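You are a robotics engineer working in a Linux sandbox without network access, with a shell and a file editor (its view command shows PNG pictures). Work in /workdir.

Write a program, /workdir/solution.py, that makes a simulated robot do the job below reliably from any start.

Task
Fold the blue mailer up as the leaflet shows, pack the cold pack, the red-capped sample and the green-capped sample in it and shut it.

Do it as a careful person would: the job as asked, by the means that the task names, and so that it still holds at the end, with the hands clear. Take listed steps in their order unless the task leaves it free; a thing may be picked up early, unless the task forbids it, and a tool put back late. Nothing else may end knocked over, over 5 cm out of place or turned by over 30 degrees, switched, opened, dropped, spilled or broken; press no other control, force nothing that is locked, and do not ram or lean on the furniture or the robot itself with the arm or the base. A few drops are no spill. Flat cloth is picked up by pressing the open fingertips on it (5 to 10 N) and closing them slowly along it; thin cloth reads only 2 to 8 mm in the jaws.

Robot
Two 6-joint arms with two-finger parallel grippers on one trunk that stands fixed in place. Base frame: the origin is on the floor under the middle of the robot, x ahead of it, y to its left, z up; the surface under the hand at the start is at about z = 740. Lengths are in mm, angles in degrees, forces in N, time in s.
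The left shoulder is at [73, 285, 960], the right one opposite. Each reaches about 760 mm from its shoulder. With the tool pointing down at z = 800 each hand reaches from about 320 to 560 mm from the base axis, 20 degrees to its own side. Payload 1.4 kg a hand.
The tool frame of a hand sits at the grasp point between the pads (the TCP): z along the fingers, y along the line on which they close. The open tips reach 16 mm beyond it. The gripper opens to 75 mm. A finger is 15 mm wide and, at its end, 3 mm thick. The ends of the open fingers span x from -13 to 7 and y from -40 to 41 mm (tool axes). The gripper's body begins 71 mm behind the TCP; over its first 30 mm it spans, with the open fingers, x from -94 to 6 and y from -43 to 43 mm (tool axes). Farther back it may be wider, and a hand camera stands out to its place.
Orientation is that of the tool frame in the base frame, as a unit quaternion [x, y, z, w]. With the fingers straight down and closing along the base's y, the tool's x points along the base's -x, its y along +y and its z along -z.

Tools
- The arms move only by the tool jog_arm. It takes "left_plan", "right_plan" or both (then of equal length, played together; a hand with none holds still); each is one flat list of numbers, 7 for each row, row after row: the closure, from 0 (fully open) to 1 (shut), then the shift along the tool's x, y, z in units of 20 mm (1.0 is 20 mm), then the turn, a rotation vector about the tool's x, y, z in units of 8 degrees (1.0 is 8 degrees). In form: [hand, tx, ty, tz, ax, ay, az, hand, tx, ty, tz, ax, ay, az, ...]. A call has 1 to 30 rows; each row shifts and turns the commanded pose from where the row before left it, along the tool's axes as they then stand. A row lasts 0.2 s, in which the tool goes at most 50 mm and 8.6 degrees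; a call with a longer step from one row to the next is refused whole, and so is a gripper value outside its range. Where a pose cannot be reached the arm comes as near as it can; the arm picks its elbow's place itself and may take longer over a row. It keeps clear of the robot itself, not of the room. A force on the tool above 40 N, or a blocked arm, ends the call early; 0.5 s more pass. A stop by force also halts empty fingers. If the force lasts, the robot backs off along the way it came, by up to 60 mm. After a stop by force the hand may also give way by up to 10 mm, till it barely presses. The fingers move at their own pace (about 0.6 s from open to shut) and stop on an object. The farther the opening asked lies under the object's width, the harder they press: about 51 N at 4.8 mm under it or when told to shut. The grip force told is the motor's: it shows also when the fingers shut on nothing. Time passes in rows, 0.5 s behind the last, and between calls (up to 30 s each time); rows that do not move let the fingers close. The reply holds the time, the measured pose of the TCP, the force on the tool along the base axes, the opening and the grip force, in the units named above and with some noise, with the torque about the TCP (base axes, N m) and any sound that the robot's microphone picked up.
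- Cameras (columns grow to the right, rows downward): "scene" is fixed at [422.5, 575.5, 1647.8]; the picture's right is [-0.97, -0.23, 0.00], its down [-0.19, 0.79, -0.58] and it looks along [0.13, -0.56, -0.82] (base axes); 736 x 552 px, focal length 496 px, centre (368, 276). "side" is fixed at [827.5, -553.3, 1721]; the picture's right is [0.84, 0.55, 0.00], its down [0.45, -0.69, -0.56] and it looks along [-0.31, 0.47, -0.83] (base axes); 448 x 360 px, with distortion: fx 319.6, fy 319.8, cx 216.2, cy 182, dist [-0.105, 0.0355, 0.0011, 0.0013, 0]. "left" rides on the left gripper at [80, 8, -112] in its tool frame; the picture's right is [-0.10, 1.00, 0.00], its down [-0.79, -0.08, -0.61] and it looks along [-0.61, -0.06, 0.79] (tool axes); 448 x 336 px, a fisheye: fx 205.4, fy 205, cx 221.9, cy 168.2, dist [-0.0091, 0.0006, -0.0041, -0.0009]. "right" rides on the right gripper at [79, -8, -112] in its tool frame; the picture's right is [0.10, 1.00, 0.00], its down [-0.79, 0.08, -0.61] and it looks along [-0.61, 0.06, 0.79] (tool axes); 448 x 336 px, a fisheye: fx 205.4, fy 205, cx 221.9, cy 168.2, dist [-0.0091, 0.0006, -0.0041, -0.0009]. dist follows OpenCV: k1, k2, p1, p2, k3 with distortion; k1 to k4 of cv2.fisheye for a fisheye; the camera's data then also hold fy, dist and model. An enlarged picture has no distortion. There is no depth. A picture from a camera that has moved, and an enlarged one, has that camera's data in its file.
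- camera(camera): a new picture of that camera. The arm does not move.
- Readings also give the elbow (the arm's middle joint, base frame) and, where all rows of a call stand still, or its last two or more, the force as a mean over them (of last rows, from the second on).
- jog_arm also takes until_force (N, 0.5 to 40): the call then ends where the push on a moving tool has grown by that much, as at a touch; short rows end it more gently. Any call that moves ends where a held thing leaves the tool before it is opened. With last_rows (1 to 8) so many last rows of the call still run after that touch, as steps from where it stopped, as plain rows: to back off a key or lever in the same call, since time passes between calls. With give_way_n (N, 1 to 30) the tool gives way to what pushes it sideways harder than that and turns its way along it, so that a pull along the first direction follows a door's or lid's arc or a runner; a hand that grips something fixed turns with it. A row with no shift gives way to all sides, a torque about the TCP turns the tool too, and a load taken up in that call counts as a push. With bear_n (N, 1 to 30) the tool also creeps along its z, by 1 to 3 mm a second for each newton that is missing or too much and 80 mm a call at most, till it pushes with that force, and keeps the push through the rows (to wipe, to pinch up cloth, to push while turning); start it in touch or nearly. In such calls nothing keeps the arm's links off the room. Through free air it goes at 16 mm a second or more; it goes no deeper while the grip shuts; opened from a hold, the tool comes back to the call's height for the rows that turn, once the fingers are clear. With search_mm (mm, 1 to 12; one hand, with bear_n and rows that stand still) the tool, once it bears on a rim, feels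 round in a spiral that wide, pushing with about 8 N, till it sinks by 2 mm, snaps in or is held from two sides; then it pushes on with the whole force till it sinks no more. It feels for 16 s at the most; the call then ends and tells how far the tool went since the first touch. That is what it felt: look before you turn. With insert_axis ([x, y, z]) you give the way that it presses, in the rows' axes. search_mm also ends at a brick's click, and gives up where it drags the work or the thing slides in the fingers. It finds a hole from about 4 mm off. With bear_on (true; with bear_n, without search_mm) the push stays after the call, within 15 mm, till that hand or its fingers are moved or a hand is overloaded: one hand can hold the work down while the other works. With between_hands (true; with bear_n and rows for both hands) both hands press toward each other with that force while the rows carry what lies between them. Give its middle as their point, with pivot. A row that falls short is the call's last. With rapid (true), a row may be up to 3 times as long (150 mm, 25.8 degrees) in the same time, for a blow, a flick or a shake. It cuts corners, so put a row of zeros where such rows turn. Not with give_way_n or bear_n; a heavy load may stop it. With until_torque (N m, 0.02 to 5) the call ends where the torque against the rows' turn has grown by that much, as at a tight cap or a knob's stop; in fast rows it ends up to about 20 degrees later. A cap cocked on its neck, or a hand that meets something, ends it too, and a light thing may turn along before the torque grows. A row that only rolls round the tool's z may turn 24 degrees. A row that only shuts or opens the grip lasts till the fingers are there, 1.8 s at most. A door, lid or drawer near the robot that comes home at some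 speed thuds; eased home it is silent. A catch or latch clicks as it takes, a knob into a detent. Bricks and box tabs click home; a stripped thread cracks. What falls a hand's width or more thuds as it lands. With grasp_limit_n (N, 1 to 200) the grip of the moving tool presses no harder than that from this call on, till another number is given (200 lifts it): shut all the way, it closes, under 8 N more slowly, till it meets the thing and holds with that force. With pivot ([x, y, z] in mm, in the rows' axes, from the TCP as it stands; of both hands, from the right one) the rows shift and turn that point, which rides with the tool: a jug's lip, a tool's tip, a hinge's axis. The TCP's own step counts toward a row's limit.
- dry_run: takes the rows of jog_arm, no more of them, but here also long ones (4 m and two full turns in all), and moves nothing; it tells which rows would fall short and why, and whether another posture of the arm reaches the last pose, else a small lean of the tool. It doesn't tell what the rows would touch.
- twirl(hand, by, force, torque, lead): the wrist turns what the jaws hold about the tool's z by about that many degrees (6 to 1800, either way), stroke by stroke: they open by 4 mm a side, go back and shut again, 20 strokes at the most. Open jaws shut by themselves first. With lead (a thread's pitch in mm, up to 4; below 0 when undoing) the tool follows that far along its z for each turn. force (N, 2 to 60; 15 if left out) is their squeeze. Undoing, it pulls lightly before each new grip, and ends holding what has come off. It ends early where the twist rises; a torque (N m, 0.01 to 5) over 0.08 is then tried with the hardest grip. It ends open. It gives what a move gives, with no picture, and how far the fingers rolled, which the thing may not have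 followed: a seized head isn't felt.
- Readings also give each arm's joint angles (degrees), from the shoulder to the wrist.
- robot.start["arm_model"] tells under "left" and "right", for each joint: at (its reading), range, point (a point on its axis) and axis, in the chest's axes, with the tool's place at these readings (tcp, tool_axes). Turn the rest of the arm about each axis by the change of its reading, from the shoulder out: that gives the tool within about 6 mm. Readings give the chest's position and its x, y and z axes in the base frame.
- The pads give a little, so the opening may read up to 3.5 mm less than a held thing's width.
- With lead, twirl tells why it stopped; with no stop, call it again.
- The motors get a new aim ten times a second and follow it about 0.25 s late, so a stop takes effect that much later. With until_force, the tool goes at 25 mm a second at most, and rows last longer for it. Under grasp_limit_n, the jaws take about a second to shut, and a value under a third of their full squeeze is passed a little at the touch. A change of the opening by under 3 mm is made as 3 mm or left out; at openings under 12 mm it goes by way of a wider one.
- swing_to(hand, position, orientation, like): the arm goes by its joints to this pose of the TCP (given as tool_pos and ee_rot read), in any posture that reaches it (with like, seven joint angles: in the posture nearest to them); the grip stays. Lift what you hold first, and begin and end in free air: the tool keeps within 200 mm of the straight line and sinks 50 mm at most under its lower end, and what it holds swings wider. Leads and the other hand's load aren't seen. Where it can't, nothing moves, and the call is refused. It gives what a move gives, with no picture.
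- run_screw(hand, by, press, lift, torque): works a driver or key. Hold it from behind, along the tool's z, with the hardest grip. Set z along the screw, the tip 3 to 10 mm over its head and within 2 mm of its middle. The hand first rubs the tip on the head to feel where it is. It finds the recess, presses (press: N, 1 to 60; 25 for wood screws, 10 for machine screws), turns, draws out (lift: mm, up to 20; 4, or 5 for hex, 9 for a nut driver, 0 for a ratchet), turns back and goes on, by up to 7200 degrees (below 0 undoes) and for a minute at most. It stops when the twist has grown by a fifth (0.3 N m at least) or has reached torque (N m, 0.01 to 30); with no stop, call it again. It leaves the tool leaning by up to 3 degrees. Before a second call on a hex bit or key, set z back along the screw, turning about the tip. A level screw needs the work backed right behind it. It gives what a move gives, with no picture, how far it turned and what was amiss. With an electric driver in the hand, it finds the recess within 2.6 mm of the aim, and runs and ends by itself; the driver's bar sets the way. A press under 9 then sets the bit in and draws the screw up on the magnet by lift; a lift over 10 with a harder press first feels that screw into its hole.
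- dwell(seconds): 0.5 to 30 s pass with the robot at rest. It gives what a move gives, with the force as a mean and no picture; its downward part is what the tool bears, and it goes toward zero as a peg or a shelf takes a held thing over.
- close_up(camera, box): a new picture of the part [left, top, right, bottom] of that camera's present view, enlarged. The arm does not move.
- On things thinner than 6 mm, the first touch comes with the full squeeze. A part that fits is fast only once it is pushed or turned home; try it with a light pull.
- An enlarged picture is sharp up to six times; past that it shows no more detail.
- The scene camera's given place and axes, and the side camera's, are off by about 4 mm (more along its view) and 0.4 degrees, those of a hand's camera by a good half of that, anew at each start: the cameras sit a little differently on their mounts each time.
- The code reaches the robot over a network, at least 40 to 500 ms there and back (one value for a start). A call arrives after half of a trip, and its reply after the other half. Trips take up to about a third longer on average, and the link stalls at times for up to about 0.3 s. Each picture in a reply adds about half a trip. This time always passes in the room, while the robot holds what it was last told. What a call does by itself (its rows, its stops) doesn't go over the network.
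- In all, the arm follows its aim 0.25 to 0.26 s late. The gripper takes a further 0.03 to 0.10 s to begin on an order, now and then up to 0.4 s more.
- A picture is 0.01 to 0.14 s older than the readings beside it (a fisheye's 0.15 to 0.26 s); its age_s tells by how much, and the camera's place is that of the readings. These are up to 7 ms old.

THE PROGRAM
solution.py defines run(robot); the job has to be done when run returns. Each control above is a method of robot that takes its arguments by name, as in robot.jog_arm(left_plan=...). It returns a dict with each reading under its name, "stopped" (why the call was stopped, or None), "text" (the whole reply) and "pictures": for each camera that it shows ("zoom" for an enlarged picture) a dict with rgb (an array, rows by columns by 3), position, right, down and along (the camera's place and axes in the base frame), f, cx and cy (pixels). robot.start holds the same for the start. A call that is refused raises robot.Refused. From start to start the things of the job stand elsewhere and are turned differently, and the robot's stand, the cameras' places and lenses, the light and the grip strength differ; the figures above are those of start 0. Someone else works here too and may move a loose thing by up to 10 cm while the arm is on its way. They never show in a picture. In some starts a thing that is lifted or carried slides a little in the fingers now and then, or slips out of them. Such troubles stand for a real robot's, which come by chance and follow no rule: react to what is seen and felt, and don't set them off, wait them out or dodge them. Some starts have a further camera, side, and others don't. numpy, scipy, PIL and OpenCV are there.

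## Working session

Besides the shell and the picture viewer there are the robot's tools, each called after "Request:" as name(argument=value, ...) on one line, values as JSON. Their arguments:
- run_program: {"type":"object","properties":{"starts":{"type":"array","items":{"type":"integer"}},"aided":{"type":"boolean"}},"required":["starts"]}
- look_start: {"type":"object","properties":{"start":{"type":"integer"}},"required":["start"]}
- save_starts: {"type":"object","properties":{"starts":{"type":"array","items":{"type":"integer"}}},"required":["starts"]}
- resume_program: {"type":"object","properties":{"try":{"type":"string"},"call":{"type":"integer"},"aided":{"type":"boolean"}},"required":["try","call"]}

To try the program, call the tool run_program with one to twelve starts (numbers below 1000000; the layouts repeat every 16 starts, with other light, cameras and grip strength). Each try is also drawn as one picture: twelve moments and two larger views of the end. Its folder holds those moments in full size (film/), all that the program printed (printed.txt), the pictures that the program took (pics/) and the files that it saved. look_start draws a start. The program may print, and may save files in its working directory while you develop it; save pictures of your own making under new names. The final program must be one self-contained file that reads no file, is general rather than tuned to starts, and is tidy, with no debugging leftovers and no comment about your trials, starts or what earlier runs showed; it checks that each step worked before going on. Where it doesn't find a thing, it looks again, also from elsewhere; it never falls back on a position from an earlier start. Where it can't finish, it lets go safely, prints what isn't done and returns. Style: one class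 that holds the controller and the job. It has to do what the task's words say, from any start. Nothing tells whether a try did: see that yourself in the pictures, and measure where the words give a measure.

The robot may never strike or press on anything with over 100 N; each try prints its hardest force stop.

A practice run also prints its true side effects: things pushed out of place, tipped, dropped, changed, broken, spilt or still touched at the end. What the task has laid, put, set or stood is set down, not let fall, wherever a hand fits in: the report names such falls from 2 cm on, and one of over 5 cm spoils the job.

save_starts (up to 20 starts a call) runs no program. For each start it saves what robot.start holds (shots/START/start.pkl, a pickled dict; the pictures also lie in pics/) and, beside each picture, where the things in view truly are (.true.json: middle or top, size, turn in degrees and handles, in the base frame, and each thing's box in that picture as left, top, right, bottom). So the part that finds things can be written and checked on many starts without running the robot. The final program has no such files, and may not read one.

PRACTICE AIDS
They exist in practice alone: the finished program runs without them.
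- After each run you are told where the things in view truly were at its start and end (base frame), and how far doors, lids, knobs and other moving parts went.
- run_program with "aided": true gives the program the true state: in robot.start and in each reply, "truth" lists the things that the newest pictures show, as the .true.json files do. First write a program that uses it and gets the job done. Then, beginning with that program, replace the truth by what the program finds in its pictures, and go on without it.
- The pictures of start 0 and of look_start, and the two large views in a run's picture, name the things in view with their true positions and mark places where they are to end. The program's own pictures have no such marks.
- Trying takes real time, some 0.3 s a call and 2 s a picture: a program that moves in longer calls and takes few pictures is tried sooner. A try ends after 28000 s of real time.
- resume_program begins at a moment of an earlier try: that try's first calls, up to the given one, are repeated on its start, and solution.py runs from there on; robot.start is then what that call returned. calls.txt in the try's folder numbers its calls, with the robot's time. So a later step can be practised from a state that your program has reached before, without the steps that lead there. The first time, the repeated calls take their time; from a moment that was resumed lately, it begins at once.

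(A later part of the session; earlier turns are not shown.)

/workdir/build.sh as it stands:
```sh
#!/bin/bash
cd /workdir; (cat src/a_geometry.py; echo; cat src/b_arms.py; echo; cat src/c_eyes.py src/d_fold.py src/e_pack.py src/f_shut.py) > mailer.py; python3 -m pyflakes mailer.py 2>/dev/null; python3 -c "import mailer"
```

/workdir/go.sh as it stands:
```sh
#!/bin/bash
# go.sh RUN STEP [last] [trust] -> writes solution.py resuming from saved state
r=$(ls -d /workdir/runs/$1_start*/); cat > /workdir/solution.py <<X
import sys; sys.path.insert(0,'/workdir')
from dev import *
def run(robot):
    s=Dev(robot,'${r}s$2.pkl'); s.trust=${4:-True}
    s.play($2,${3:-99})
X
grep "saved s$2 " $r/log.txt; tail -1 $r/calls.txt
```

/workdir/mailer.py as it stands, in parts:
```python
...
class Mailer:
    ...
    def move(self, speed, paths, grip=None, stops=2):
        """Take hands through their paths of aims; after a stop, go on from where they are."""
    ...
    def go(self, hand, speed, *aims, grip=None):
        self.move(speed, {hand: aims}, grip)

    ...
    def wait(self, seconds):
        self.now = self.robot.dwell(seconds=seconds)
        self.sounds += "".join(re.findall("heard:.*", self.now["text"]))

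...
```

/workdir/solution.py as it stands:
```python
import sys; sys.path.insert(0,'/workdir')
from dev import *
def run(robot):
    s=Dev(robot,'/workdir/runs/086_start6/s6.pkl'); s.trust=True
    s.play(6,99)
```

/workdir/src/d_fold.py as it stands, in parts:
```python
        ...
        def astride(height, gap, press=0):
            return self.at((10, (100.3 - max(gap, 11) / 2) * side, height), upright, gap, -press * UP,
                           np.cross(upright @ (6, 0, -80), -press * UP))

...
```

```bash
cd /workdir && cat src/d_fold.py
```

```text
    # Folding the tray

    @staticmethod
    def until(done, act, failure, tries=3):
        """Act until a check passes, a few times at the most."""
        for _ in range(tries):
            if not done():
                act()
        if not done():
            raise RuntimeError(failure)

    def inspect(self, hand, ranges):
        """Take a hand away and look at the folds that it worked on, each given as least, expected and most."""
        self.folds.update({name: expected for name, (_, expected, _) in ranges.items()})
        self.park(hand)
        self.look(ranges)

    def pressing(self, hand, x, y, force, rise=70, roll=0):
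        """Aims that bring shut fingertips down on flat card: above it, touching, and pressing; y is toward the hand."""
        def aims(pitch):
            R = side_tool(SIDE[hand], rise, roll, pitch)
            place = vec(x, y * SIDE[hand], 3 + extent(R, UP))
            return self.at(place + 14 * UP, R), self.at(place, R), self.at(place, R, force=-force * UP)

        return aims(self.easiest(hand, aims, range(0, 48, 8)))

    def hold(self, hand, *spot):
        """Hold the box down with one hand, leaving the other one free."""
        above, *down = self.pressing(hand, *spot)
        if norm(self.goal[hand].tip - down[0].tip) > 6:
            self.park(OTHER[hand])
            self.travel(hand, above)
            self.go(hand, 30, *down)

    def slide(self):
        """Draw the flat blank to where both hands reach all of it, as far as the things beside it leave room."""
        blank, (x, y) = RIM_POINT[RIM_CUT], self.centre[:2]
        things = np.concatenate([centre + footprint(name) @ about(Z, yaw).T for name, (centre, yaw) in self.things.items()])

        def cost(place):
            ways = [place * t + self.centre * (1 - t) + blank @ about(Z, self.yaw * (1 - t)).T for t in (1, .5)]
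            squeeze = max(0, 14 - cKDTree(things).query(np.concatenate(ways))[0].min())
            return norm(abs(place[:2]) - WORK_PLACE) + 20 * squeeze + .3 * abs(place[1] - y)

        place = min((vec(x + dx, y + dy, TABLE) for dx in range(-46, 67, 7) for dy in range(-60, 61, 10)), key=cost)

        def draw():
            for hand in HANDS:
                self.travel(hand, self.pressing(hand, 0, 135, 8)[0])
            down = {hand: self.pressing(hand, 0, 135, 8)[1:] for hand in HANDS}
            self.move(30, down)
            self.centre, self.yaw = place, 0.0
            paths = {}
            for hand in HANDS:
                start, end = down[hand][1], self.pressing(hand, 0, 135, 8)[2]
                pull = start.wrench + np.r_[4 * unit(end.tip - start.tip), 0, 0, 0]
                paths[hand] = start._replace(wrench=pull), end._replace(wrench=pull), end
            self.move(40, paths)
            self.park(HANDS[0])
            self.inspect(HANDS[1], {})

        self.look()
        self.until(lambda: norm(self.centre - place) < 14 and abs(self.yaw) < 3.5, draw, "the blank does not slide")
        self.near, self.far = HANDS[::1 if self.centre[1] > 0 else -1]

    def hook(self, hand, hinge, way, length, stiffness, rest, angles, tilts=(30, 8), leans=range(0, 40, 8), grab=2):
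        """Aims for one open finger at a flap's free edge: by distance and height from its crease, and by fold angle."""
        hinge, way = vec(*hinge, 0), vec(*way, 0)
        camera = -AHEAD if way[1] else LEFT * SIDE[hand]

        def spot(out, up, push=0, lift=0, gap=55, tilt=tilts[1]):
            R = turn(np.cross(UP, camera) * lean) @ tool(-UP * cos(tilt) - way * sin(tilt), camera)
            return self.at(hinge + way * out + UP * (up + 5.75 * abs(R[2, 0]) + .3), R, gap, UP * lift - way * push,
                           finger=np.sign(R[:, 1] @ way))

        def under(angle, load=1, gap=None, out=0):
            c, s, tilt = cos(angle), sin(angle), np.interp(angle, (35, 82), tilts)
            push, slant = load * np.interp(angle, (0, 40, 80), (grab, grab * .75, 0)), max(angle, 90 - tilt)
            lift, depth = load * crease(stiffness, angle, rest) / (length - np.interp(angle, (80, 95), (0, 13))), min(16, length * s)
            return spot(length * c + 1.5 * s - depth * cos(slant) + out, length * s + 1.5 - 1.5 * c - depth * sin(slant),
                        push * c + lift * s, lift * c - push * s, np.interp(angle, (60, 90), (55, 32)) if gap is None else gap, tilt)

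        for lean in leans:
            if self.room(hand, spot(length + 10, 90), *map(under, angles)) > 12:
                break
        return spot, under

    def pry(self, hand, hinge, length, stiffness, now, top, first=45):
        """Stand up a flap at the hand's side: bend it off the table by friction on its edge, then get under it."""
        way = LEFT * SIDE[hand]
        spot, under = self.hook(hand, hinge, way[:2], length, stiffness, 0, (10, 45, 90, top))
        self.travel(hand, spot(length + 10, 14))
        if now < 14:
            self.go(hand, 30, spot(length + 6, 0), spot(length + 6, 0, 0, -3))
            self.braced(hand, 20, spot(length, 0, 4, -3), spot(length, 0, 8, -3))
            radius = length + (self.pose(hand)[0] - self.goal[hand].tip) @ self.axes @ way

            def arc(angle, push=7):
                return spot(radius * cos(angle), radius * sin(angle), push * cos(.65 * angle), -push * sin(.65 * angle))

            self.braced(hand, 35, *map(arc, range(0, first + 1, 5)))
            self.braced(hand, 60, arc(first, 0), spot(length + 8, length * .7), spot(length + 10, 10, tilt=30))
        self.braced(hand, 30, spot(length + 8, 0, tilt=30), spot(length + 8, 0, 0, -2, tilt=30), spot(length - 7, 0, 2, -2, tilt=30))
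        self.braced(hand, 35, *map(under, range(12, 83, 7)))
        return under

    def overfold(self, hand, under, way, start, top):
        """Push a flap far past upright and hold it there, so that it springs back to upright."""
        self.braced(hand, 40, *map(under, [*np.arange(start, top, 6), top]))
        self.press_to(hand, under(top), UP * cos(top) - way * sin(top))
        self.wait(6)
        self.braced(hand, 60, *(under(angle, max(0, (angle - 88) / (top - 88)), 32) for angle in np.linspace(top, 72, 10)))

    def start_front(self):
        """Bend the front wall off the table by the near ear."""
        hand, side = self.near, SIDE[self.near]
        ear = "front ear", side

        def on_ear(pitch, angle, gap=0, load=1):
            Q, shift = lie(ear, {"front": angle, ear: 82})
            normal, place, along = Q[:, 2] * -side, shift + Q @ vec(-98, 143 * side, 0), vec(sin(pitch - angle), 0, -cos(pitch - angle))
            along -= normal * (along @ normal)
            R, arm = tool(along, np.cross(normal, along)), (place - (-61.5, 0, 1.5)) * (1, 0, 1)
            return self.at(place + R[:, 2] * 6, R, gap, load * np.cross(LEFT, arm) / (arm @ arm) * (15 + angle))

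        self.hold(self.far, -40, 45, 18)
        self.pry(hand, (-82, 95 * side), 57.4, .93, self.folds[ear], 82)
        holding = partial(on_ear, self.easiest(hand, lambda pitch: (on_ear(pitch, 0), on_ear(pitch, 45)), range(24, 2, -2)))
        self.go(hand, 40, holding(0, 30, 0))
        if self.pinch(hand, holding(0, 0, 0), 20):
            self.go(hand, 30, *map(holding, range(0, 46, 3)))
            self.wait(3)
            self.go(hand, 40, holding(35), holding(25, 0, 0))
        self.let_go(hand, 30)
        self.inspect(hand, {"front": (0, 23, 42), ear: (0, 47, 75)})

    def flatten_ear(self):
        """Press the near front ear back, since a bent ear would jam the wall."""
        hand, ear = self.near, ("front ear", SIDE[self.near])

        def on_ear(angle, clear=0):
            Q, shift = lie(ear, {"front": self.folds["front"], ear: angle})
            return self.at(shift + Q @ vec(-95, 140 * SIDE[hand], 1.5 + clear) + 1.5 * UP, DOWN, 0, Q[:, 2] * (0 if clear else -.6))

        start = self.folds[ear]
        self.travel(hand, on_ear(start, 14))
        self.go(hand, 50, *map(on_ear, np.linspace(start, -4, 6)))
        self.wait(8)
        self.go(hand, 60, on_ear(25, 14))
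        self.inspect(hand, {"front": (0, 17, 35), ear: (-6, 11, 45)})

    def push_front(self, hand, top):
        """Push the front wall from outside: far over, to crease it, or just upright, where its crease then holds it."""
        now, creased = self.folds["front"], top < 100
        _, under = self.hook(hand, (-61.5, -24 * SIDE[hand]), (-1, 0), 73, 3 if creased else 8.5, 76 if creased else now,
                             (now, 90, top), (4, 2), (30,), 0 if creased else 2.5)
        self.travel(hand, under(now - 8 * creased, 0, out=12))
        if creased:
            self.go(hand, 40, *map(under, (70, 80, top, 80, 70)))
        else:
            self.overfold(hand, under, -AHEAD, now, top)
        self.inspect(hand, {"front": (12, 84, 100)})

    def raise_front(self):
        def push():
            self.hold(self.far, 20, 84, 15, 58, 10)
            self.push_front(self.near, 147)

        self.until(lambda: self.folds["front"] > 12, self.start_front, "the front wall does not come off the table", 4)
        self.until(lambda: self.folds["front ear", SIDE[self.near]] < 18, self.flatten_ear, "the front ear stays bent")
        self.until(lambda: self.folds["front"] > 74, push, "the front wall does not stay up")

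    def fold_front_ear(self, hand):
        ear, side = ("front ear", SIDE[hand]), SIDE[hand]
        R = side_tool(side, 90, roll=40, pitch=8)

        def on_ear(angle, clear=0):
            Q, shift = lie(ear, {"front": self.folds["front"], ear: angle})
            push = 0 if clear else np.interp(angle, (0, 90, 170), (.12, .8, 1.35))
            return self.at(shift + Q @ vec(-99.5, 139 * side, -1.5 - clear - extent(R, Q[:, 2])), R, 0, Q[:, 2] * push)

        def push():
            self.hold(OTHER[hand], 10, 70, 15, 62, 5)
            self.travel(hand, on_ear(self.folds[ear], 16))
            self.go(hand, 50, *map(on_ear, np.linspace(self.folds[ear], 160, 20)))
            self.press_to(hand, on_ear(160), self.axes.T @ unit(on_ear(160).wrench[:3]))
            self.wait(6)
            self.go(hand, 60, *(on_ear(angle, 2) for angle in np.linspace(160, 70, 10)))
            self.inspect(hand, {"front": (58, 70, 94), ear: (0, 90, 112)})

        self.until(lambda: self.folds[ear] > 80, push, "a front ear does not stay folded")

    def fold_back_ear(self, hand):
        ear, side = ("back ear", SIDE[hand]), SIDE[hand]

        def flip():
            self.hold(OTHER[hand], 78, 62, 15, 65)
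            self.overfold(hand, self.pry(hand, (84, 95 * side), 57.4, .93, self.folds[ear], 155), LEFT * side, 82, 155)
            self.inspect(hand, {ear: (0, 91, 112)})

        self.until(lambda: self.folds[ear] > 76, flip, "a back ear does not stay folded", 4)

    def raise_side(self, hand):
        """Take a side strip by its end and crease the outer wall, so that the strip stands off the table."""
        side = SIDE[hand]
        outer, top, inner = (("outer", side), ("top", side), ("inner", side))

        def lift():
            self.hold(OTHER[hand], 0, 10, 16, 82)
            end = self.pry(hand, (0, 175 * side), 75, 2.5, self.folds[top] + self.folds[inner], 82, 55)(82, 1, 0)
            pitch = np.degrees(np.arcsin(self.axes[:, 0] @ end.axes[:, 2]))

            def on_end(angle, rise, load=1):
                Q, shift = lie(inner, {outer: angle, top: (rise - angle) / 2, inner: (rise - angle) / 2})
                return self.at(shift + Q @ vec(0, 235 * side, 0), side_tool(side, rise, pitch=pitch), 0,
                               vec(0, -side * sin(angle), cos(angle)) * load * crease(5, angle) / 73)

            if self.pinch(hand, end):
                self.go(hand, 50, *(on_end(angle, np.interp(angle, (0, 45, 85), (82, 68, 78))) for angle in range(15, 86, 5)))
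                self.wait(2)
                self.go(hand, 60, on_end(65, 66, .5), on_end(46, 58, 0))
            self.let_go(hand, 30)
            self.inspect(hand, {outer: (0, 41, 60), inner: (-10, 13, 50)})

        self.until(lambda: self.folds[outer] > 25, lift, "a side wall does not come off the table", 4)

    def fold_ears(self):
        self.fold_front_ear(self.near)
        self.fold_back_ear(self.near)
        self.fold_back_ear(self.far)
        self.fold_front_ear(self.far)

    def raise_sides(self):
        def nudge():
            self.hold(self.near, 20, 55, 12, 72)
            self.push_front(self.far, 90)

        self.raise_side(self.far)
        self.until(lambda: self.folds["front"] > 80, nudge, "the front wall leans outward")
        self.raise_side(self.near)

    def take_back_ear(self, hand, up, deep, pitches):
        """Pinch a back ear at a height up the back wall and a depth from it."""
        def aims(pitch):
            Q, shift = lie("back", self.folds)
            R, place = side_tool(SIDE[hand], 90, pitch=pitch), shift + Q @ vec(61.5 + up, 95 * SIDE[hand], deep)
            return self.at(place - R[:, 2] * 45, R, 44), self.at(place, R, 44), self.at(place, R)

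        above, astride, shut = aims(self.easiest(hand, aims, pitches))
        self.travel(hand, above)
        self.go(hand, 80, astride)
        if not self.pinch(hand, shut, 200):
            raise RuntimeError("a back ear is missed")

    def bearing(self, hand, angle, by=0, load=1):
        """The aim of a hand on a back ear, turned on with the wall, that holds the wall at an angle and the floor down."""
        hinge, Q, weight = self.centre + self.axes @ vec(61.5, 60 * SIDE[hand], 1.5), turn(-self.axes[:, 1] * by), -5 * UP
        tip = hinge + Q @ (self.goal[hand].tip - hinge)
        torque = np.cross(hinge - tip, weight) - self.axes[:, 1] * crease(8, angle)
        return Aim(tip, Q @ self.goal[hand].axes, 0, load * np.r_[weight, torque])

    def raise_back(self):
        """Raise the back wall by its ears, hand over hand; the near hand goes on holding it."""
        def turn_to(angle):
            now = self.folds["back"]
            self.go(self.near, 40, *(self.bearing(self.near, a, a - now) for a in np.linspace(now, angle, 9)))
            self.folds["back"] = angle
            self.look({"back": (angle - 24, angle, angle + 9), "lid": (-15, -3, 9)})

        def pass_to(hand, *grip):
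            angle, other = self.folds["back"], OTHER[hand]
            self.take_back_ear(hand, *grip)
            self.move(40, {hand: [self.bearing(hand, angle)], other: [self.bearing(other, angle, load=0)]})
            self.let_go(other, 44)

        self.park(self.far)
        self.take_back_ear(self.near, 40, 32, (4, 8, 12))
        turn_to(50)
        pass_to(self.far, 38, 36, (16, 22, 28, 34))
        self.look({"back": (30, self.folds["back"], 60)})
        pass_to(self.near, 52, 28, (10, 14))
        self.park(self.far)
        self.until(lambda: 86 < self.folds["back"] < 91, lambda: turn_to(88), "the back wall does not stand upright", 5)

    def roll(self, hand):
        """Roll a side strip over the ears with one finger while the other backs it, and press its tabs into the slots."""
        side = SIDE[hand]
        outer, top, inner = (("outer", side), ("top", side), ("inner", side))
        start, bent, upright = self.folds[outer], self.folds[top] + self.folds[inner], side_tool(side, 90, pitch=35)

        def on_inner(angle, curl, radius, clear=0):
            Q, shift = lie(inner, {outer: angle, top: curl / 2, inner: curl / 2})
            place = shift + Q @ vec(10, (178 + radius) * side, -2.5 - clear)
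            tilt = np.interp(angle + curl, (60, 110, 180, 225, 270), (50, 48, 28, 15, 0))
            gap = np.clip((100.3 - side * place[1]) / cos(tilt) + max(0, 90 - curl) / 2, 0, 68) if angle >= 90 else 30
            force = Q[:, 2] * ((crease(5, angle, start - 8) + 40) / (radius + 73) if curl <= 30 else 170 / (radius + 6.7 * cos(curl / 2)))
            force[1] = -side * max(-side * force[1], 2) if curl > 70 else force[1]
            return self.at(place, about(X, -side * tilt) @ upright, gap, force * (clear == 0), finger=-side)

        def astride(height, gap, press=0):
            return self.at((10, (100.3 - max(gap, 11) / 2) * side, height), upright, gap, -press * UP,
                           np.cross(upright @ (6, 0, -80), -press * UP))

        def latch():
            for gap in (26, 15):
                self.go(hand, 30, astride(10, gap), grip=200)
            self.go(hand, 30, astride(14, 13, 10))
            self.go(hand, 30, astride(14, 0, 10), grip=6)
            for press in (10, 18, 24, 30, 35, 40):
                self.go(hand, 30, astride(14, 0, press))
                if "click" in self.sounds:
                    break
            self.go(hand, 30, astride(14, 0))

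        self.travel(hand, on_inner(start, bent, 40, 14))
        self.braced(hand, 50, *(on_inner(a, np.interp(a, (start, 90), (bent, 30)), 40) for a in np.linspace(start, 90, 8)))
        self.braced(hand, 30, *between(on_inner, (90, 30, 40), (90, 90, 48), (90, 136, 52), (90, 150, 62)))
        self.go(hand, 30, astride(10, 40))
        self.sounds = ""
        self.folds.update({outer: 90, top: 90, inner: 90})
        self.until(lambda: "click" in self.sounds, latch, "an inner wall does not click into its slots")

    def roll_sides(self):
        self.roll(self.far)
        self.go(self.far, 30, self.shifted(self.far), grip=25)
        self.let_go(self.near, 44)
        self.inspect(self.near, {"back": (78, 87, 93)})
        self.roll(self.near)
        for hand in HANDS:
            self.let_go(hand, 30, 110)
        self.park(self.far)
        self.inspect(self.near, {"back": (81, 88, 93), "front": (81, 88, 93), "lid": (-15, -3, 9)})
```

```bash
cd /workdir && cat src/e_pack.py src/f_shut.py
```

```text
    # Packing

    @staticmethod
    def match(view, name, middle, reach):
        """How well a view shows a thing within a reach of a place, and the thing's middle and yaw there."""
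        steps = np.arange(-reach - 60, reach + 61, 2.)
        grid = np.stack(np.broadcast_arrays(steps[None], steps[:, None], 15.), -1) + middle
        pixels = project(view["lens"], (grid - view["eye"]) @ view["frame"])
        free, light = sample(view["free"], pixels), np.log(sample(view["colour"], pixels) + 5)
        bare = (free > .9) & (sample(view["blue"], pixels) < .1)
        if bare.sum() < 500:
            return 0, middle, 0
        red, green, blue = (light - np.median(light[bare], 0)).transpose(2, 0, 1)
        usable = free * (1 - cv2.morphologyEx(np.float32((blue - red > .55) & (red < -.6)), cv2.MORPH_OPEN, np.ones((5, 5))))
        odd = np.clip(np.maximum(blue - red, abs(green - red) * 1.3) / .2, 0, 1) * usable
        ink = {PACK: blue - (red + green) / 2 - .2, RED: red - green - .08, GREEN: green - np.maximum(red, blue - .2) - .08}[name]
        ink = np.clip(ink / .2, 0, 1) * usable

        def placed(yaw):
            shape, mark = stencils(name, yaw)
            scores = np.sqrt(np.maximum(cv2.matchTemplate(odd, shape, cv2.TM_CCORR), 0)
                             * np.sqrt(np.maximum(cv2.matchTemplate(ink, mark, cv2.TM_CCORR), 0)))
            _, score, _, (column, row) = cv2.minMaxLoc(scores)
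            return score, vec(middle[0] + steps[column + 30], middle[1] + steps[row + 30], middle[2]), yaw

        yaw = max(map(placed, range(0, 360, 12)), key=itemgetter(0))[2]
        return max(map(placed, range(yaw - 10, yaw + 11, 2)), key=itemgetter(0))

    def find(self, name):
        """Look for a thing on the table: where it was last seen, else beside the mailer, from several places."""
        hand = CARRIER[name]
        spots = [self.centre + self.axes @ vec(x, y * SIDE[hand], 0) for x, y in ((20, 370), (-20, 230), (150, 330), (40, 480), (0, 0))]
        for spot in ([self.things[name][0]] if name in self.things else []) + spots:
            viewpoint = self.eased(hand, Aim(spot + (25, 0, 140 + 60 * (norm(spot - self.centre) < 200)), DOWN, 75))
            if self.room(hand, viewpoint) > 2:
                self.travel(hand, viewpoint)
                score, *place = self.match(self.view(hand), name, spot, 170)
                if score > SEEN:
                    self.things[name] = place
                    return
        raise RuntimeError(f"the {name} is not found")

    def survey(self):
        self.until(lambda: self.calibrated, self.calibrate, "the cameras do not agree on the flat mailer")
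        for name in SIZES:
            self.find(name)

    def pick(self, name):
        """Take a thing by its long sides, after a last look from just above it. Where the trunk is in the way of the
        carrying posture, the thing is only turned on the spot."""
        hand, width = CARRIER[name], SIZES[name][1]

        def grasp(way, height, gap=0):
            Q = about(Z, way[0])
            return Aim(self.things[name][0] + Q @ GRIP + UP * height, Q @ about(Y, -way[1]) @ DOWN, gap)

        def best_way():
            ways = [(self.things[name][1] + more, pitch) for more in (0, 180) for pitch in (CARRY_PITCH, 0, -12, -24)]
            rooms = [self.room(hand, grasp(way, 0), grasp(way, 50)) for way in ways]
            return max(zip(ways, rooms), key=lambda pair: (pair[1] > 4 and pair[0][1] == CARRY_PITCH, pair[1]))[0]

        self.find(name)
        for _ in range(3):
            self.travel(hand, grasp(best_way(), 50, 75))
            score, centre, yaw = self.match(self.view(hand), name, self.things[name][0], 110)
            if score < SEEN:
                return
            moved, self.things[name] = norm(centre - self.things[name][0]), (centre, yaw)
            if moved < 12:
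                break
        way, gap = best_way(), min(75, width + 20)
        self.travel(hand, grasp(way, 30, gap), 100)
        self.go(hand, 40, grasp(way, 0, gap))
        self.go(hand, 40, grasp(way, 0), grip=20)
        self.wait(.6)
        if abs(self.opening(hand) - width) < 6 and way[1] == CARRY_PITCH:
            self.load = name
            return self.go(hand, 80, grasp(way, 36))
        if abs(self.opening(hand) - width) < 6:
            across = max((90, 270), key=lambda heading: self.room(hand, grasp((heading, way[1]), 0), grasp((heading, CARRY_PITCH), 0)))
            self.go(hand, 60, grasp(way, 3), *self.leg(hand, grasp(way, 3), grasp((across, way[1]), 3)), grasp((across, way[1]), 0))
        self.let_go(hand, gap)

    def put(self, name, y, tilt):
        """Carry the held thing low to the box, over its wall and down onto its floor, and let go of it there."""
        hand, width = CARRIER[name], SIZES[name][1]

        def holding(y, height, lean=0, gap=0):
            Q = about(X, lean)
            return self.at(vec(4, y, 3 + height + width / 2 * abs(Q[2, 1])) + Q @ GRIP, Q @ about(Y, -CARRY_PITCH) @ DOWN, gap)

        beside, over = 165 * SIDE[hand], y * .65
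        for speed, aims in ((120, self.leg(hand, self.goal[hand], holding(beside, 36))), (120, [holding(beside, 92)]),
                            (120, [holding(over, 92)]), (80, [holding(over, 26)]), (40, [holding(y, 20, tilt), holding(y, 0, tilt)])):
            if abs(self.opening(hand) - width) > 6:
                self.load = None
                return
            self.go(hand, speed, *aims)
        gap = self.opening(hand) + 5
        self.go(hand, 40, holding(y, 0, tilt, gap))
        self.wait(.5)
        self.load, self.things[name] = None, (self.centre + self.axes @ vec(4, y, 3), self.yaw)
        self.go(hand, 60, holding(y - tilt * .3, 20, tilt, gap))
        self.go(hand, 150, holding(over, 50, 0, gap), holding(over, 100, 0, gap))

    def in_box(self, name):
        """Where across the box a thing lies in it, as seen from above; None if it is not there."""
        hand = CARRIER[name]
        self.travel(hand, self.eased(hand, self.at((-10, 95 * SIDE[hand], 105), side_tool(SIDE[hand], 65, 55, 10))))
        score, centre, _ = self.match(self.view(hand), name, self.centre + 3 * UP, 70)
        x, y, _ = (centre - self.centre) @ self.axes
        return y if score > SEEN and abs(x) < 20 and abs(y) < 66 else None

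    def pack(self):
        """Lay the three things side by side, the outer ones first."""
        def stow(name):
            self.park(OTHER[CARRIER[name]])
            self.look()
            self.pick(name)
            if self.load:
                y = {PACK: 54, RED: -57}.get(name) or (self.packed[PACK] - 26 + self.packed[RED] + 23) / 2
                self.put(name, y, {PACK: 12, RED: -12, GREEN: 0}[name])
                self.packed[name] = self.in_box(name)

        for name in SIZES:
            self.until(lambda: self.packed.get(name) is not None, partial(stow, name), f"the {name} does not get into the box", 5)
        self.park(HANDS[0])
        self.inspect(HANDS[1], {"back": (81, 88, 93), "lid": (-15, -3, 9)})

    # Shutting the lid

    def on_wing(self, hand, lid, fold, gap=0, back=0, share=0):
        """The aim of a hand on a wing's upper edge, bearing a share of the lid's spring."""
        side, folds = SIDE[hand], {"back": 89, "lid": lid, ("wing", SIDE[hand]): fold}
        (Q, shift), across = lie(("wing", side), folds), lie("lid", folds)[0][:, 0]
        R, place = tool(Q @ vec(-cos(34), -side * sin(34), 0), Q[:, 1] * side), shift + Q @ vec(210.5, 136 * side, 0)
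        return self.at(place - R[:, 2] * back, R, gap, -UP * share * crease(12, lid) / max(40, 62 - place[0]),
                       across * side * crease(6, fold) * (share > 0))

    def on_tuck(self, hand, lid, tuck, lid_torque=0, tuck_torque=0, gap=0, back=0):
        """The aim of a hand on the tuck flap's side, loading the lid's crease and the flap's with these torques."""
        Q, shift = lie("tuck", {"back": 90, "lid": lid, "tuck": tuck})
        R, force = tool(Q @ vec(-sin(78), -SIDE[hand] * cos(78), 0), Q[:, 1] * SIDE[hand]), UP * (tuck_torque - lid_torque) / (121 * sin(lid))
        return self.at(shift + Q @ vec(301.5, 48 * SIDE[hand], 0) - R[:, 2] * back, R, gap, force,
                       -LEFT * tuck_torque - np.cross(Q[:, 0] * 46, force))

    def fold_wings(self):
        """Pinch both wings, draw the box between the hands, fold the wings, and tip the lid till the walls catch them."""
        lid = self.folds["lid"] + self.folds["back"] - 89
        for hand in HANDS:
            self.travel(hand, self.eased(hand, self.on_wing(hand, lid, 0, 36, 40)))
        self.move(60, {hand: [self.on_wing(hand, lid, 0, 36)] for hand in HANDS})
        self.move(40, {hand: [self.on_wing(hand, lid, 0)] for hand in HANDS}, grip=30)
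        self.wait(.6)
        if not all(.8 < self.opening(hand) < 7 for hand in HANDS):
            raise RuntimeError("a wing is missed")
        self.centre, self.yaw = vec(*SHUT_PLACE, TABLE), 0.0
        self.move(40, {hand: [self.on_wing(hand, 0, 0)] for hand in HANDS})
        self.look()
        self.move(40, {hand: [self.on_wing(hand, 0, fold, share=.5) for fold in np.linspace(0, 98, 15)] for hand in HANDS})
        self.move(40, {hand: [self.on_wing(hand, lid, 98, share=.5) for lid in np.linspace(0, 42, 9)] for hand in HANDS})
        self.folds.update({"back": 89, "lid": 42, ("wing", 1): 92, ("wing", -1): 92})
        self.look({"lid": (30, 42, 51)})

    def leave_wing(self, hand):
        self.go(hand, 40, self.on_wing(hand, 42, 91))
        self.let_go(hand, 14)
        self.go(hand, 150, self.shifted(hand, (0, 80 * SIDE[hand], 15)))

    def anchor(self, hand):
        """Hold the box down by the top of a side wall, beside the lid."""
        R = side_tool(SIDE[hand], 40, pitch=10)

        def on_wall(y, up, force=0):
            return self.at((44, y * SIDE[hand], 76 + extent(R, UP) + up), R, force=-force * UP)

        def press():
            self.travel(hand, on_wall(115, 18))
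            self.go(hand, 40, on_wall(96, 10), on_wall(93, 0), on_wall(93, 0, 16))

        self.until(lambda: norm(self.pose(hand)[0] - on_wall(93, 0).tip) < 9, press, "the box cannot be held down")

    def crease_lid(self):
        """Take the lid over by the tuck flap, crease it with the wings inside, and give the flap a first bend."""
        hand, other = HANDS[::-1]
        on_tuck = partial(self.on_tuck, hand)
        self.go(other, 40, self.on_wing(other, 42, 96, share=1))
        self.leave_wing(hand)
        self.travel(hand, on_tuck(41, 0, gap=40, back=50))
        self.go(hand, 60, on_tuck(41, 0, gap=40))
        if not self.pinch(hand, on_tuck(41, 0)):
            raise RuntimeError("the tuck flap is missed")
        self.go(hand, 40, on_tuck(42, 0, 220))
        self.leave_wing(other)
        self.inspect(other, {"lid": (30, 42, 51)})
        self.go(hand, 35, *between(on_tuck, (42, 0, 220), (70, 0, 380)))
        self.folds["lid"] = 70
        self.look({"lid": (52, 70, 79)})
        self.anchor(other)
        self.braced(hand, 35, *between(on_tuck, (70, 0, 380, 0), (55, 20, 0, 280), (34, 47, -150, 330)))
        self.wait(5)
        self.braced(hand, 35, *between(on_tuck, (34, 47, -150, 330), (46, 24, 100, 0)))
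        self.let_go(hand, 40)
        self.inspect(hand, {"lid": (24, 44, 72), "tuck": (0, 20, 45)})

    def crease_tuck(self):
        """Fold the tuck flap over by its edge, with the sloping backs of the shut fingers."""
        hand = HANDS[1]

        def on_edge(lid, tuck, tuck_torque=0, lid_torque=0, clear=0):
            Q, shift = lie("tuck", {"back": 90, "lid": lid, "tuck": tuck})
            R, normal = about(Y, -np.interp(lid + tuck, (70, 155), (12, 36))) @ DOWN, tuck_torque / 65
            along = np.clip((normal * (65 + 121 * cos(tuck)) - lid_torque) / (121 * sin(tuck) + 1), -normal, 3 * normal)
            place = shift + Q @ vec(320.5, -64 * SIDE[hand], -1.5) + R @ vec(16.3 + .74 * clear, 0, 11.8 - .67 * clear)
            return self.at(place, R, 0, Q[:, 2] * normal - Q[:, 0] * along)

        def push():
            lid, tuck = self.folds["lid"], self.folds["tuck"]
            self.travel(hand, on_edge(lid, tuck, clear=22))
            self.go(hand, 40, on_edge(lid, tuck, clear=2))
            self.braced(hand, 35, *between(on_edge, (lid, tuck, 0, 0), (lid + 1, tuck + 3, 120, 150), (lid + 2, tuck + 18, 190, 150),
                                           (48, max(60, tuck + 22), 210, 150), (48, 85, 210, 100), (46, 111, 220, 0)))
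            self.wait(3)
            self.braced(hand, 35, *(on_edge(46, tuck, 220 * max(0, tuck - 70) / 38, clear=(108 - tuck) * .15)
                                    for tuck in np.linspace(108, 50, 8)))
            self.inspect(hand, {"lid": (24, 46, 72), "tuck": (9, 63, 84)})

        self.until(lambda: self.folds["tuck"] > 48, push, "the tuck flap does not stay folded")

    def shut_lid(self):
        """With one finger on the tuck flap and one on the lid, steer the flap in behind the front wall; press the lid home."""
        hand, other = HANDS[::-1]

        def spanning(pitch):
            across = vec(cos(pitch), 0, sin(pitch))
            return across, np.cross(across, LEFT), turn(across * -32 * SIDE[hand]) @ tool(np.cross(LEFT, across), LEFT * SIDE[hand])

        def astride(lid, tuck, pitch, tuck_torque=0, lid_torque=0, spare=75, up=0):
            folds = {"back": 89, "lid": lid, "tuck": tuck}
            (L, origin), (Q, shift), (across, above, R) = lie("lid", folds), lie("tuck", folds), spanning(pitch)
            place = shift + Q @ vec(293.5, -50 * SIDE[hand], -1.5)
            gap = min(75, spare - (1.5 + (place - origin) @ L[:, 2]) / (across @ L[:, 2]))
            return self.at(place + across * gap / 2 + above * (up + 3), R, gap, Q[:, 2] * tuck_torque / 38 + L[:, 2] * lid_torque / 97)

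        def on_lid(lid, force, pitch, gap):
            (L, origin), (across, above, R) = lie("lid", {"back": 89, "lid": lid}), spanning(pitch)
            return self.at(origin + L @ vec(231.5, -50 * SIDE[hand], -1.5) - across * gap / 2 + 3 * above, R, gap, L[:, 2] * force)

        lid, tuck = self.folds["lid"], self.folds["tuck"]
        self.travel(hand, astride(lid, tuck, 20, up=40))
        self.go(hand, 60, astride(lid, tuck, 20, up=8))
        keys = ((lid, tuck, 20, 0, 0, 75), (lid, tuck + 3, 20, 60, 0, 75), (lid + 1, 85, 22, 130, 0, 75), (lid + 1, 100, 25, 165, 0, 60),
                (lid + 1, 113, 30, 200, 0, 20), (lid + 1, 113, 30, 200, 0, 0), (lid + 6, 113, 35, 200, 250, 0),
                (60, 113, 42, 200, 300, 0), (68, 112, 48, 190, 330, 0))
        for pair in zip(keys, keys[1:]):
            self.braced(hand, 35, *between(astride, *pair))
        gap = self.goal[hand].gap
        self.braced(hand, 35, *between(on_lid, (68, 3.5, 48, gap), (69, 3.5, 35, gap + 14), (70, 3.5, 20, 72), (78, 4, 20, 72)))
        self.folds.update(lid=78, tuck=100)
        self.go(other, 40, self.shifted(other), self.shifted(other, (0, 25 * SIDE[other], 20)))
        self.park(other)
        self.go(hand, 35, *between(on_lid, (78, 4, 20, 72), (90, 7, 20, 72), (90, 12, 20, 72)))
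        self.wait(8)
        self.lift_off(hand, 40)
        self.inspect(hand, {"lid": (36, 90, 96), "tuck": (60, 90, 114)})
        if self.folds["lid"] < 85:
            raise RuntimeError("the lid does not stay shut")

    # The job

    def steps(self):
        return (("find the mailer and the things", self.survey), ("slide the blank into reach", self.slide),
                ("raise the front wall", self.raise_front), ("fold the ears", self.fold_ears),
                ("raise the side walls", self.raise_sides), ("raise the back wall", self.raise_back),
                ("roll the inner walls", self.roll_sides), ("pack the three things", self.pack),
                ("fold the wings", self.fold_wings), ("crease the lid", self.crease_lid),
                ("fold the tuck flap", self.crease_tuck), ("shut the lid", self.shut_lid))

    def withdraw(self):
        """Let go of whatever the hands hold and take them away, as far as that can be done."""
        for act in (lambda hand: self.let_go(hand, min(75, self.opening(hand) + 12), 30), self.park):
            for hand in HANDS:
                with suppress(RuntimeError, self.robot.Refused):
                    act(hand)

    def run(self):
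        steps = self.steps()
        for k, (_, step) in enumerate(steps):
            try:
                step()
            except (RuntimeError, self.robot.Refused) as trouble:
                self.withdraw()
                print(f"Stopped because {trouble}. Not done:", ", ".join(name for name, _ in steps[k:]))
                return
        print("The mailer is folded, packed and shut.")


def run(robot):
    Mailer(robot).run()
```

```bash
cd /workdir && cat runs/087_start6/log.txt | cut -c1-220 | tail -50; tail -3 runs/087_start6/calls.txt | cut -c1-300; grep -n "latch" -A22 job.py | head -90
```

```text
580 ==== 6 roll the inner walls
585 roll/travel r[7 -205 64] e[-3 0 -1] g29
589 roll_sides/roll r[6 -97 97] e[-4 4 1] g60 F[-0 2 -1] l[33 94 51] e[-4 -0 -3] g2 F[0 -1 -5] lt=2 ro=90 rt=10 ri=27
595 roll_sides/roll r[8 -78 22] e[-2 1 1] g41 F[0 2 -1] l[32 95 51] e[-4 -0 -3] g2 F[-0 -2 -5] rt=14 ri=135 box[420 67 741 -3 0]
596 roll_sides/roll r[12 -80 20] e[2 0 10] g40 rt=18
598 >> stopped in row 2 (right hand): the held thing left the tool; the commanded pose is now the measured one
599 roll/latch l[33 95 51] e[-3 1 -3] g2 F[-0 -2 -5] r[13 -85 20] e[3 2 10] g25 rt=34 ri=130
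599 roll/latch r[13 -85 20] e[3 2 10] g25
601 roll/latch r[13 -90 19] e[3 3 9] g16 rt=48 ri=125
602 roll/latch r[13 -92 18] e[3 1 4] g12 F[0 0 -10] rt=54 ri=122
603 roll/latch r[13 -94 17] e[3 1 3] g9 F[0 0 -10] rt=58
604 roll/latch r[13 -94 17] e[3 1 3] g9 F[0 0 -10] rt=59 ri=120
605 roll/latch r[13 -95 16] e[3 -0 2] g9 F[0 0 -18] N[1 2 19]
607 roll/latch r[11 -98 13] e[1 -3 -1] g9 F[0 0 -24] N[0 1 24] rt=62 ri=118
608 roll/latch r[8 -100 8] e[-2 -5 -6] g9 F[0 0 -30] N[1 1 28] rt=67 ri=113
609 roll/latch r[9 -102 7] e[-1 -7 -7] g9 F[0 0 -35] N[2 4 31] rt=73 ri=107
610 >> heard: click, click
610 >> stopped in row 2 (right hand): the arm was blocked; the commanded pose is now the measured one
614 >> stopped in row 16 (right hand): the arm was blocked; the commanded pose is now the measured one
618 >> stopped in row 16 (right hand): the arm was blocked; the commanded pose is now the measured one
618 FAIL 6 RuntimeError('the arms were stopped in row 16 (right hand): the arm was blocked; the commanded pose is now the measured one') [('roll_sides', 1075), ('roll', 1072), ('until', 759), ('latch', 1061), ('go', 426)
265 614.2 s jog_arm
266 618.1 s jog_arm
267 618.2 s close_up
158:        s.latch(h,x,pitch)
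159:    def latch(s,h,x=10,pitch=35):
160-        e=SIDE[h]; R=side_tool(e,90,pitch=pitch); arm=R@vec(6,0,-80)
161-        def low(P,gap=12,z=15): F=vec(0,0,-P); return s.K((x,e*95,z),R,gap,0,F,np.cross(arm,F))
162-        for P in (10,18,24,28,32):
163-            s.go(h,30,low(P)); s.say(f"{P} {s.now[h+'_force']} {s.now[h+'_finger_gap']} {s.now[h+'_finger_force']}",[h])
164-        s.go(h,30,low(0),low(0,12,25))
165-    def lift(s,h,name,top,p0,pitch,x,a=(82,88),grip=10,hold=3):
166-        "raise a wall by its pinched ear"
167-        e=SIDE[h]; ear=name+' ear',e; M=100
168-        def on(t,gap=0,load=1):
169-            k=t/top; Q,o=lie(ear,{name:t,ear:a[0]+(a[1]-a[0])*k}); p=p0+(pitch-p0)*k; n=e*-Q[:,2]; z=vec(cs(p)[1],0,-cs(p)[0]); z-=n*(z@n)
170-            R=tool(z,y=n*e*e); R=tool(z,y=n*np.sign(n[1])); P=o+Q@vec(x,e*143,0)
171-            r=(P-vec(np.sign(x)*61.5,P[1],1.5)); T=np.cross((0,-np.sign(x),0),r)/(r@r)
172-            return s.K(P+R[:,2]*6,R,gap,F=load*T*M*np.interp(t,(0,90),(.15,1)))
173-        s.go(h,40,on(0,30,0)); s.move(40,grip,**{h:[on(0,0,0)]}); s.wait(.6); s.say(f"pinched {s.now[h+'_finger_gap']} {s.now[h+'_finger_force']}",[h])
174-        for t0,t1 in((0,top/3),(top/3,top*2/3),(top*2/3,top)):
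175-            s.go(h,30,*map(on,np.linspace(t0,t1,6))); s.say(f'{t1:.0f} dq{inverse(h,*s.aim[h])[0]-s.angles(h)}',[h])
176-        s.wait(hold); return on
177-    def flip(s,h):
178-        e=SIDE[h]; at=s.pry(h,('back ear',e),(84,95*e),(0,e),57.4,.93,155); s.over(h,at,(0,e),82,155)
179-    def nudge(s,h):
180-        K,at=s.hook(h,(-61.5,-24*SIDE[h]),(-1,0),73,3,76,(60,90,100),(4,2),leans=(30,),grab=0)
181-        w=at(60,0,out=12); s.travel(h,(w[0]+UP*90,*w[1:])); s.go(h,100,w)
```

```bash
cd /workdir && python3 - <<'E'
p='src/d_fold.py'; s=open(p).read()
old=s[s.index("            for press in (10, 18, 24, 30, 35, 40):"):s.index("            self.go(hand, 30, astride(14, 0))\n")]
new='''            with suppress(RuntimeError):
                for press in (18, 24, 29, 33, 37, 41):
                    if "click" not in self.sounds:
                        self.move(30, {hand: [astride(14, 0, press)]}, stops=0)
                        self.wait(.5 if press < 25 else 4)
'''
s=s.replace(old,new); open(p,'w').write(s)
E
./build.sh; ./go.sh 086 6
```

```text
580 saved s6 249
267 617.0 s close_up
```

Request:
resume_program(try="086_start6", call=249, aided=true)

```text
start 6: the program ran to its end; ended at 963 s after 178 calls; force stops 0; side effects: none; picture: runs/088_start6/film.png
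truly, at the start (base frame, mm): blue mailer middle [399.0, 61.0, 741.0], turned -90.0 degrees; cold pack middle [406.0, 515.0, 748.0], turned 102.0 degrees; blue mailer inside top [403.0, 61.0, 743.0], turned -90.0 degrees; red-capped sample middle [334.0, -288.0, 748.0], turned -31.0 degrees; green-capped sample middle [502.0, -273.0, 748.0], turned -165.0 degrees; blue mailer left front ear middle [302.0, 184.0, 741.0], turned to -0.0 degrees (shut 90.0, open 0.0); blue mailer right front ear middle [302.0, -62.0, 741.0], turned to -0.0 degrees (shut 90.0, open 0.0); blue mailer front wall middle [301.0, 61.0, 741.0], turned to 0.0 degrees (shut 90.0, open 0.0); blue mailer left outer wall middle [399.0, 196.0, 741.0], turned to 0.0 degrees (shut 90.0, open 0.0); blue mailer left wall top middle [399.0, 236.0, 741.0], turned to 0.0 degrees (shut 90.0, open 0.0); blue mailer right outer wall middle [399.0, -74.0, 741.0], turned to 0.0 degrees (shut 90.0, open 0.0); blue mailer right wall top middle [399.0, -114.0, 741.0], turned to 0.0 degrees (shut 90.0, open 0.0); blue mailer left inner wall middle [399.0, 275.0, 741.0], turned to 0.0 degrees (shut 90.0, open 0.0); blue mailer right inner wall middle [399.0, -153.0, 741.0], turned to 0.0 degrees (shut 90.0, open 0.0); blue mailer left back ear middle [496.0, 184.0, 741.0], turned to 0.0 degrees (shut 90.0, open 0.0); blue mailer back wall middle [497.0, 61.0, 741.0], turned to -0.0 degrees (shut 90.0, open 0.0)
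truly, at the end (base frame, mm): blue mailer middle [432.0, -5.0, 741.0], turned -95.0 degrees; cold pack middle [440.0, 51.0, 751.0], turned -6.0 degrees; blue mailer inside top [436.0, -5.0, 743.0], turned -95.0 degrees; red-capped sample middle [427.0, -64.0, 751.0], turned -2.0 degrees; green-capped sample middle [435.0, -9.0, 751.0], turned 173.0 degrees; blue mailer right wall top middle [423.0, -100.0, 815.0], turned to 77.7 degrees (shut 90.0, open 0.0); blue mailer left wall top middle [440.0, 90.0, 815.0], turned to 84.9 degrees (shut 90.0, open 0.0); blue mailer right outer wall middle [423.0, -103.0, 778.0], turned to 89.7 degrees (shut 90.0, open 0.0); blue mailer left front ear middle [406.0, 93.0, 777.0], turned to 89.6 degrees (shut 90.0, open 0.0); blue mailer left outer wall middle [441.0, 93.0, 778.0], turned to 89.6 degrees (shut 90.0, open 0.0); blue mailer right inner wall middle [424.0, -96.0, 780.0], turned to 101.7 degrees (shut 90.0, open 0.0); blue mailer right lid wing middle [426.0, -92.0, 785.0], turned to 89.1 degrees (shut 90.0, open 0.0); blue mailer right back ear middle [457.0, -103.0, 776.0], turned to 89.6 degrees (shut 90.0, open 0.0); blue mailer left inner wall middle [440.0, 86.0, 779.0], turned to 94.5 degrees (shut 90.0, open 0.0); blue mailer left lid wing middle [441.0, 82.0, 785.0], turned to 89.2 degrees (shut 90.0, open 0.0); blue mailer left back ear middle [473.0, 87.0, 776.0], turned to 89.6 degrees (shut 90.0, open 0.0)
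truly, parts that move: blue mailer left front ear turns from 90 (shut) to 0 (open) degrees: -0 at the start, -0 to 90 on the way, 89.6 at the end; blue mailer right front ear turns from 90 (shut) to 0 (open) degrees: -0 at the start, -0 to 90.5 on the way, 89.6 at the end; blue mailer front wall turns from 90 (shut) to 0 (open) degrees: 0 at the start, 0 to 89.6 on the way, 89.4 at the end; blue mailer left outer wall turns from 90 (shut) to 0 (open) degrees: 0 at the start, 0 to 90.3 on the way, 89.6 at the end; blue mailer left wall top turns from 90 (shut) to 0 (open) degrees: 0 at the start, 0 to 98.9 on the way, 84.9 at the end; blue mailer right outer wall turns from 90 (shut) to 0 (open) degrees: 0 at the start, 0 to 90.4 on the way, 89.7 at the end; blue mailer right wall top turns from 90 (shut) to 0 (open) degrees: 0 at the start, 0 to 80.7 on the way, 77.7 at the end; blue mailer left inner wall turns from 90 (shut) to 0 (open) degrees: 0 at the start, 0 to 100.3 on the way, 94.5 at the end
```

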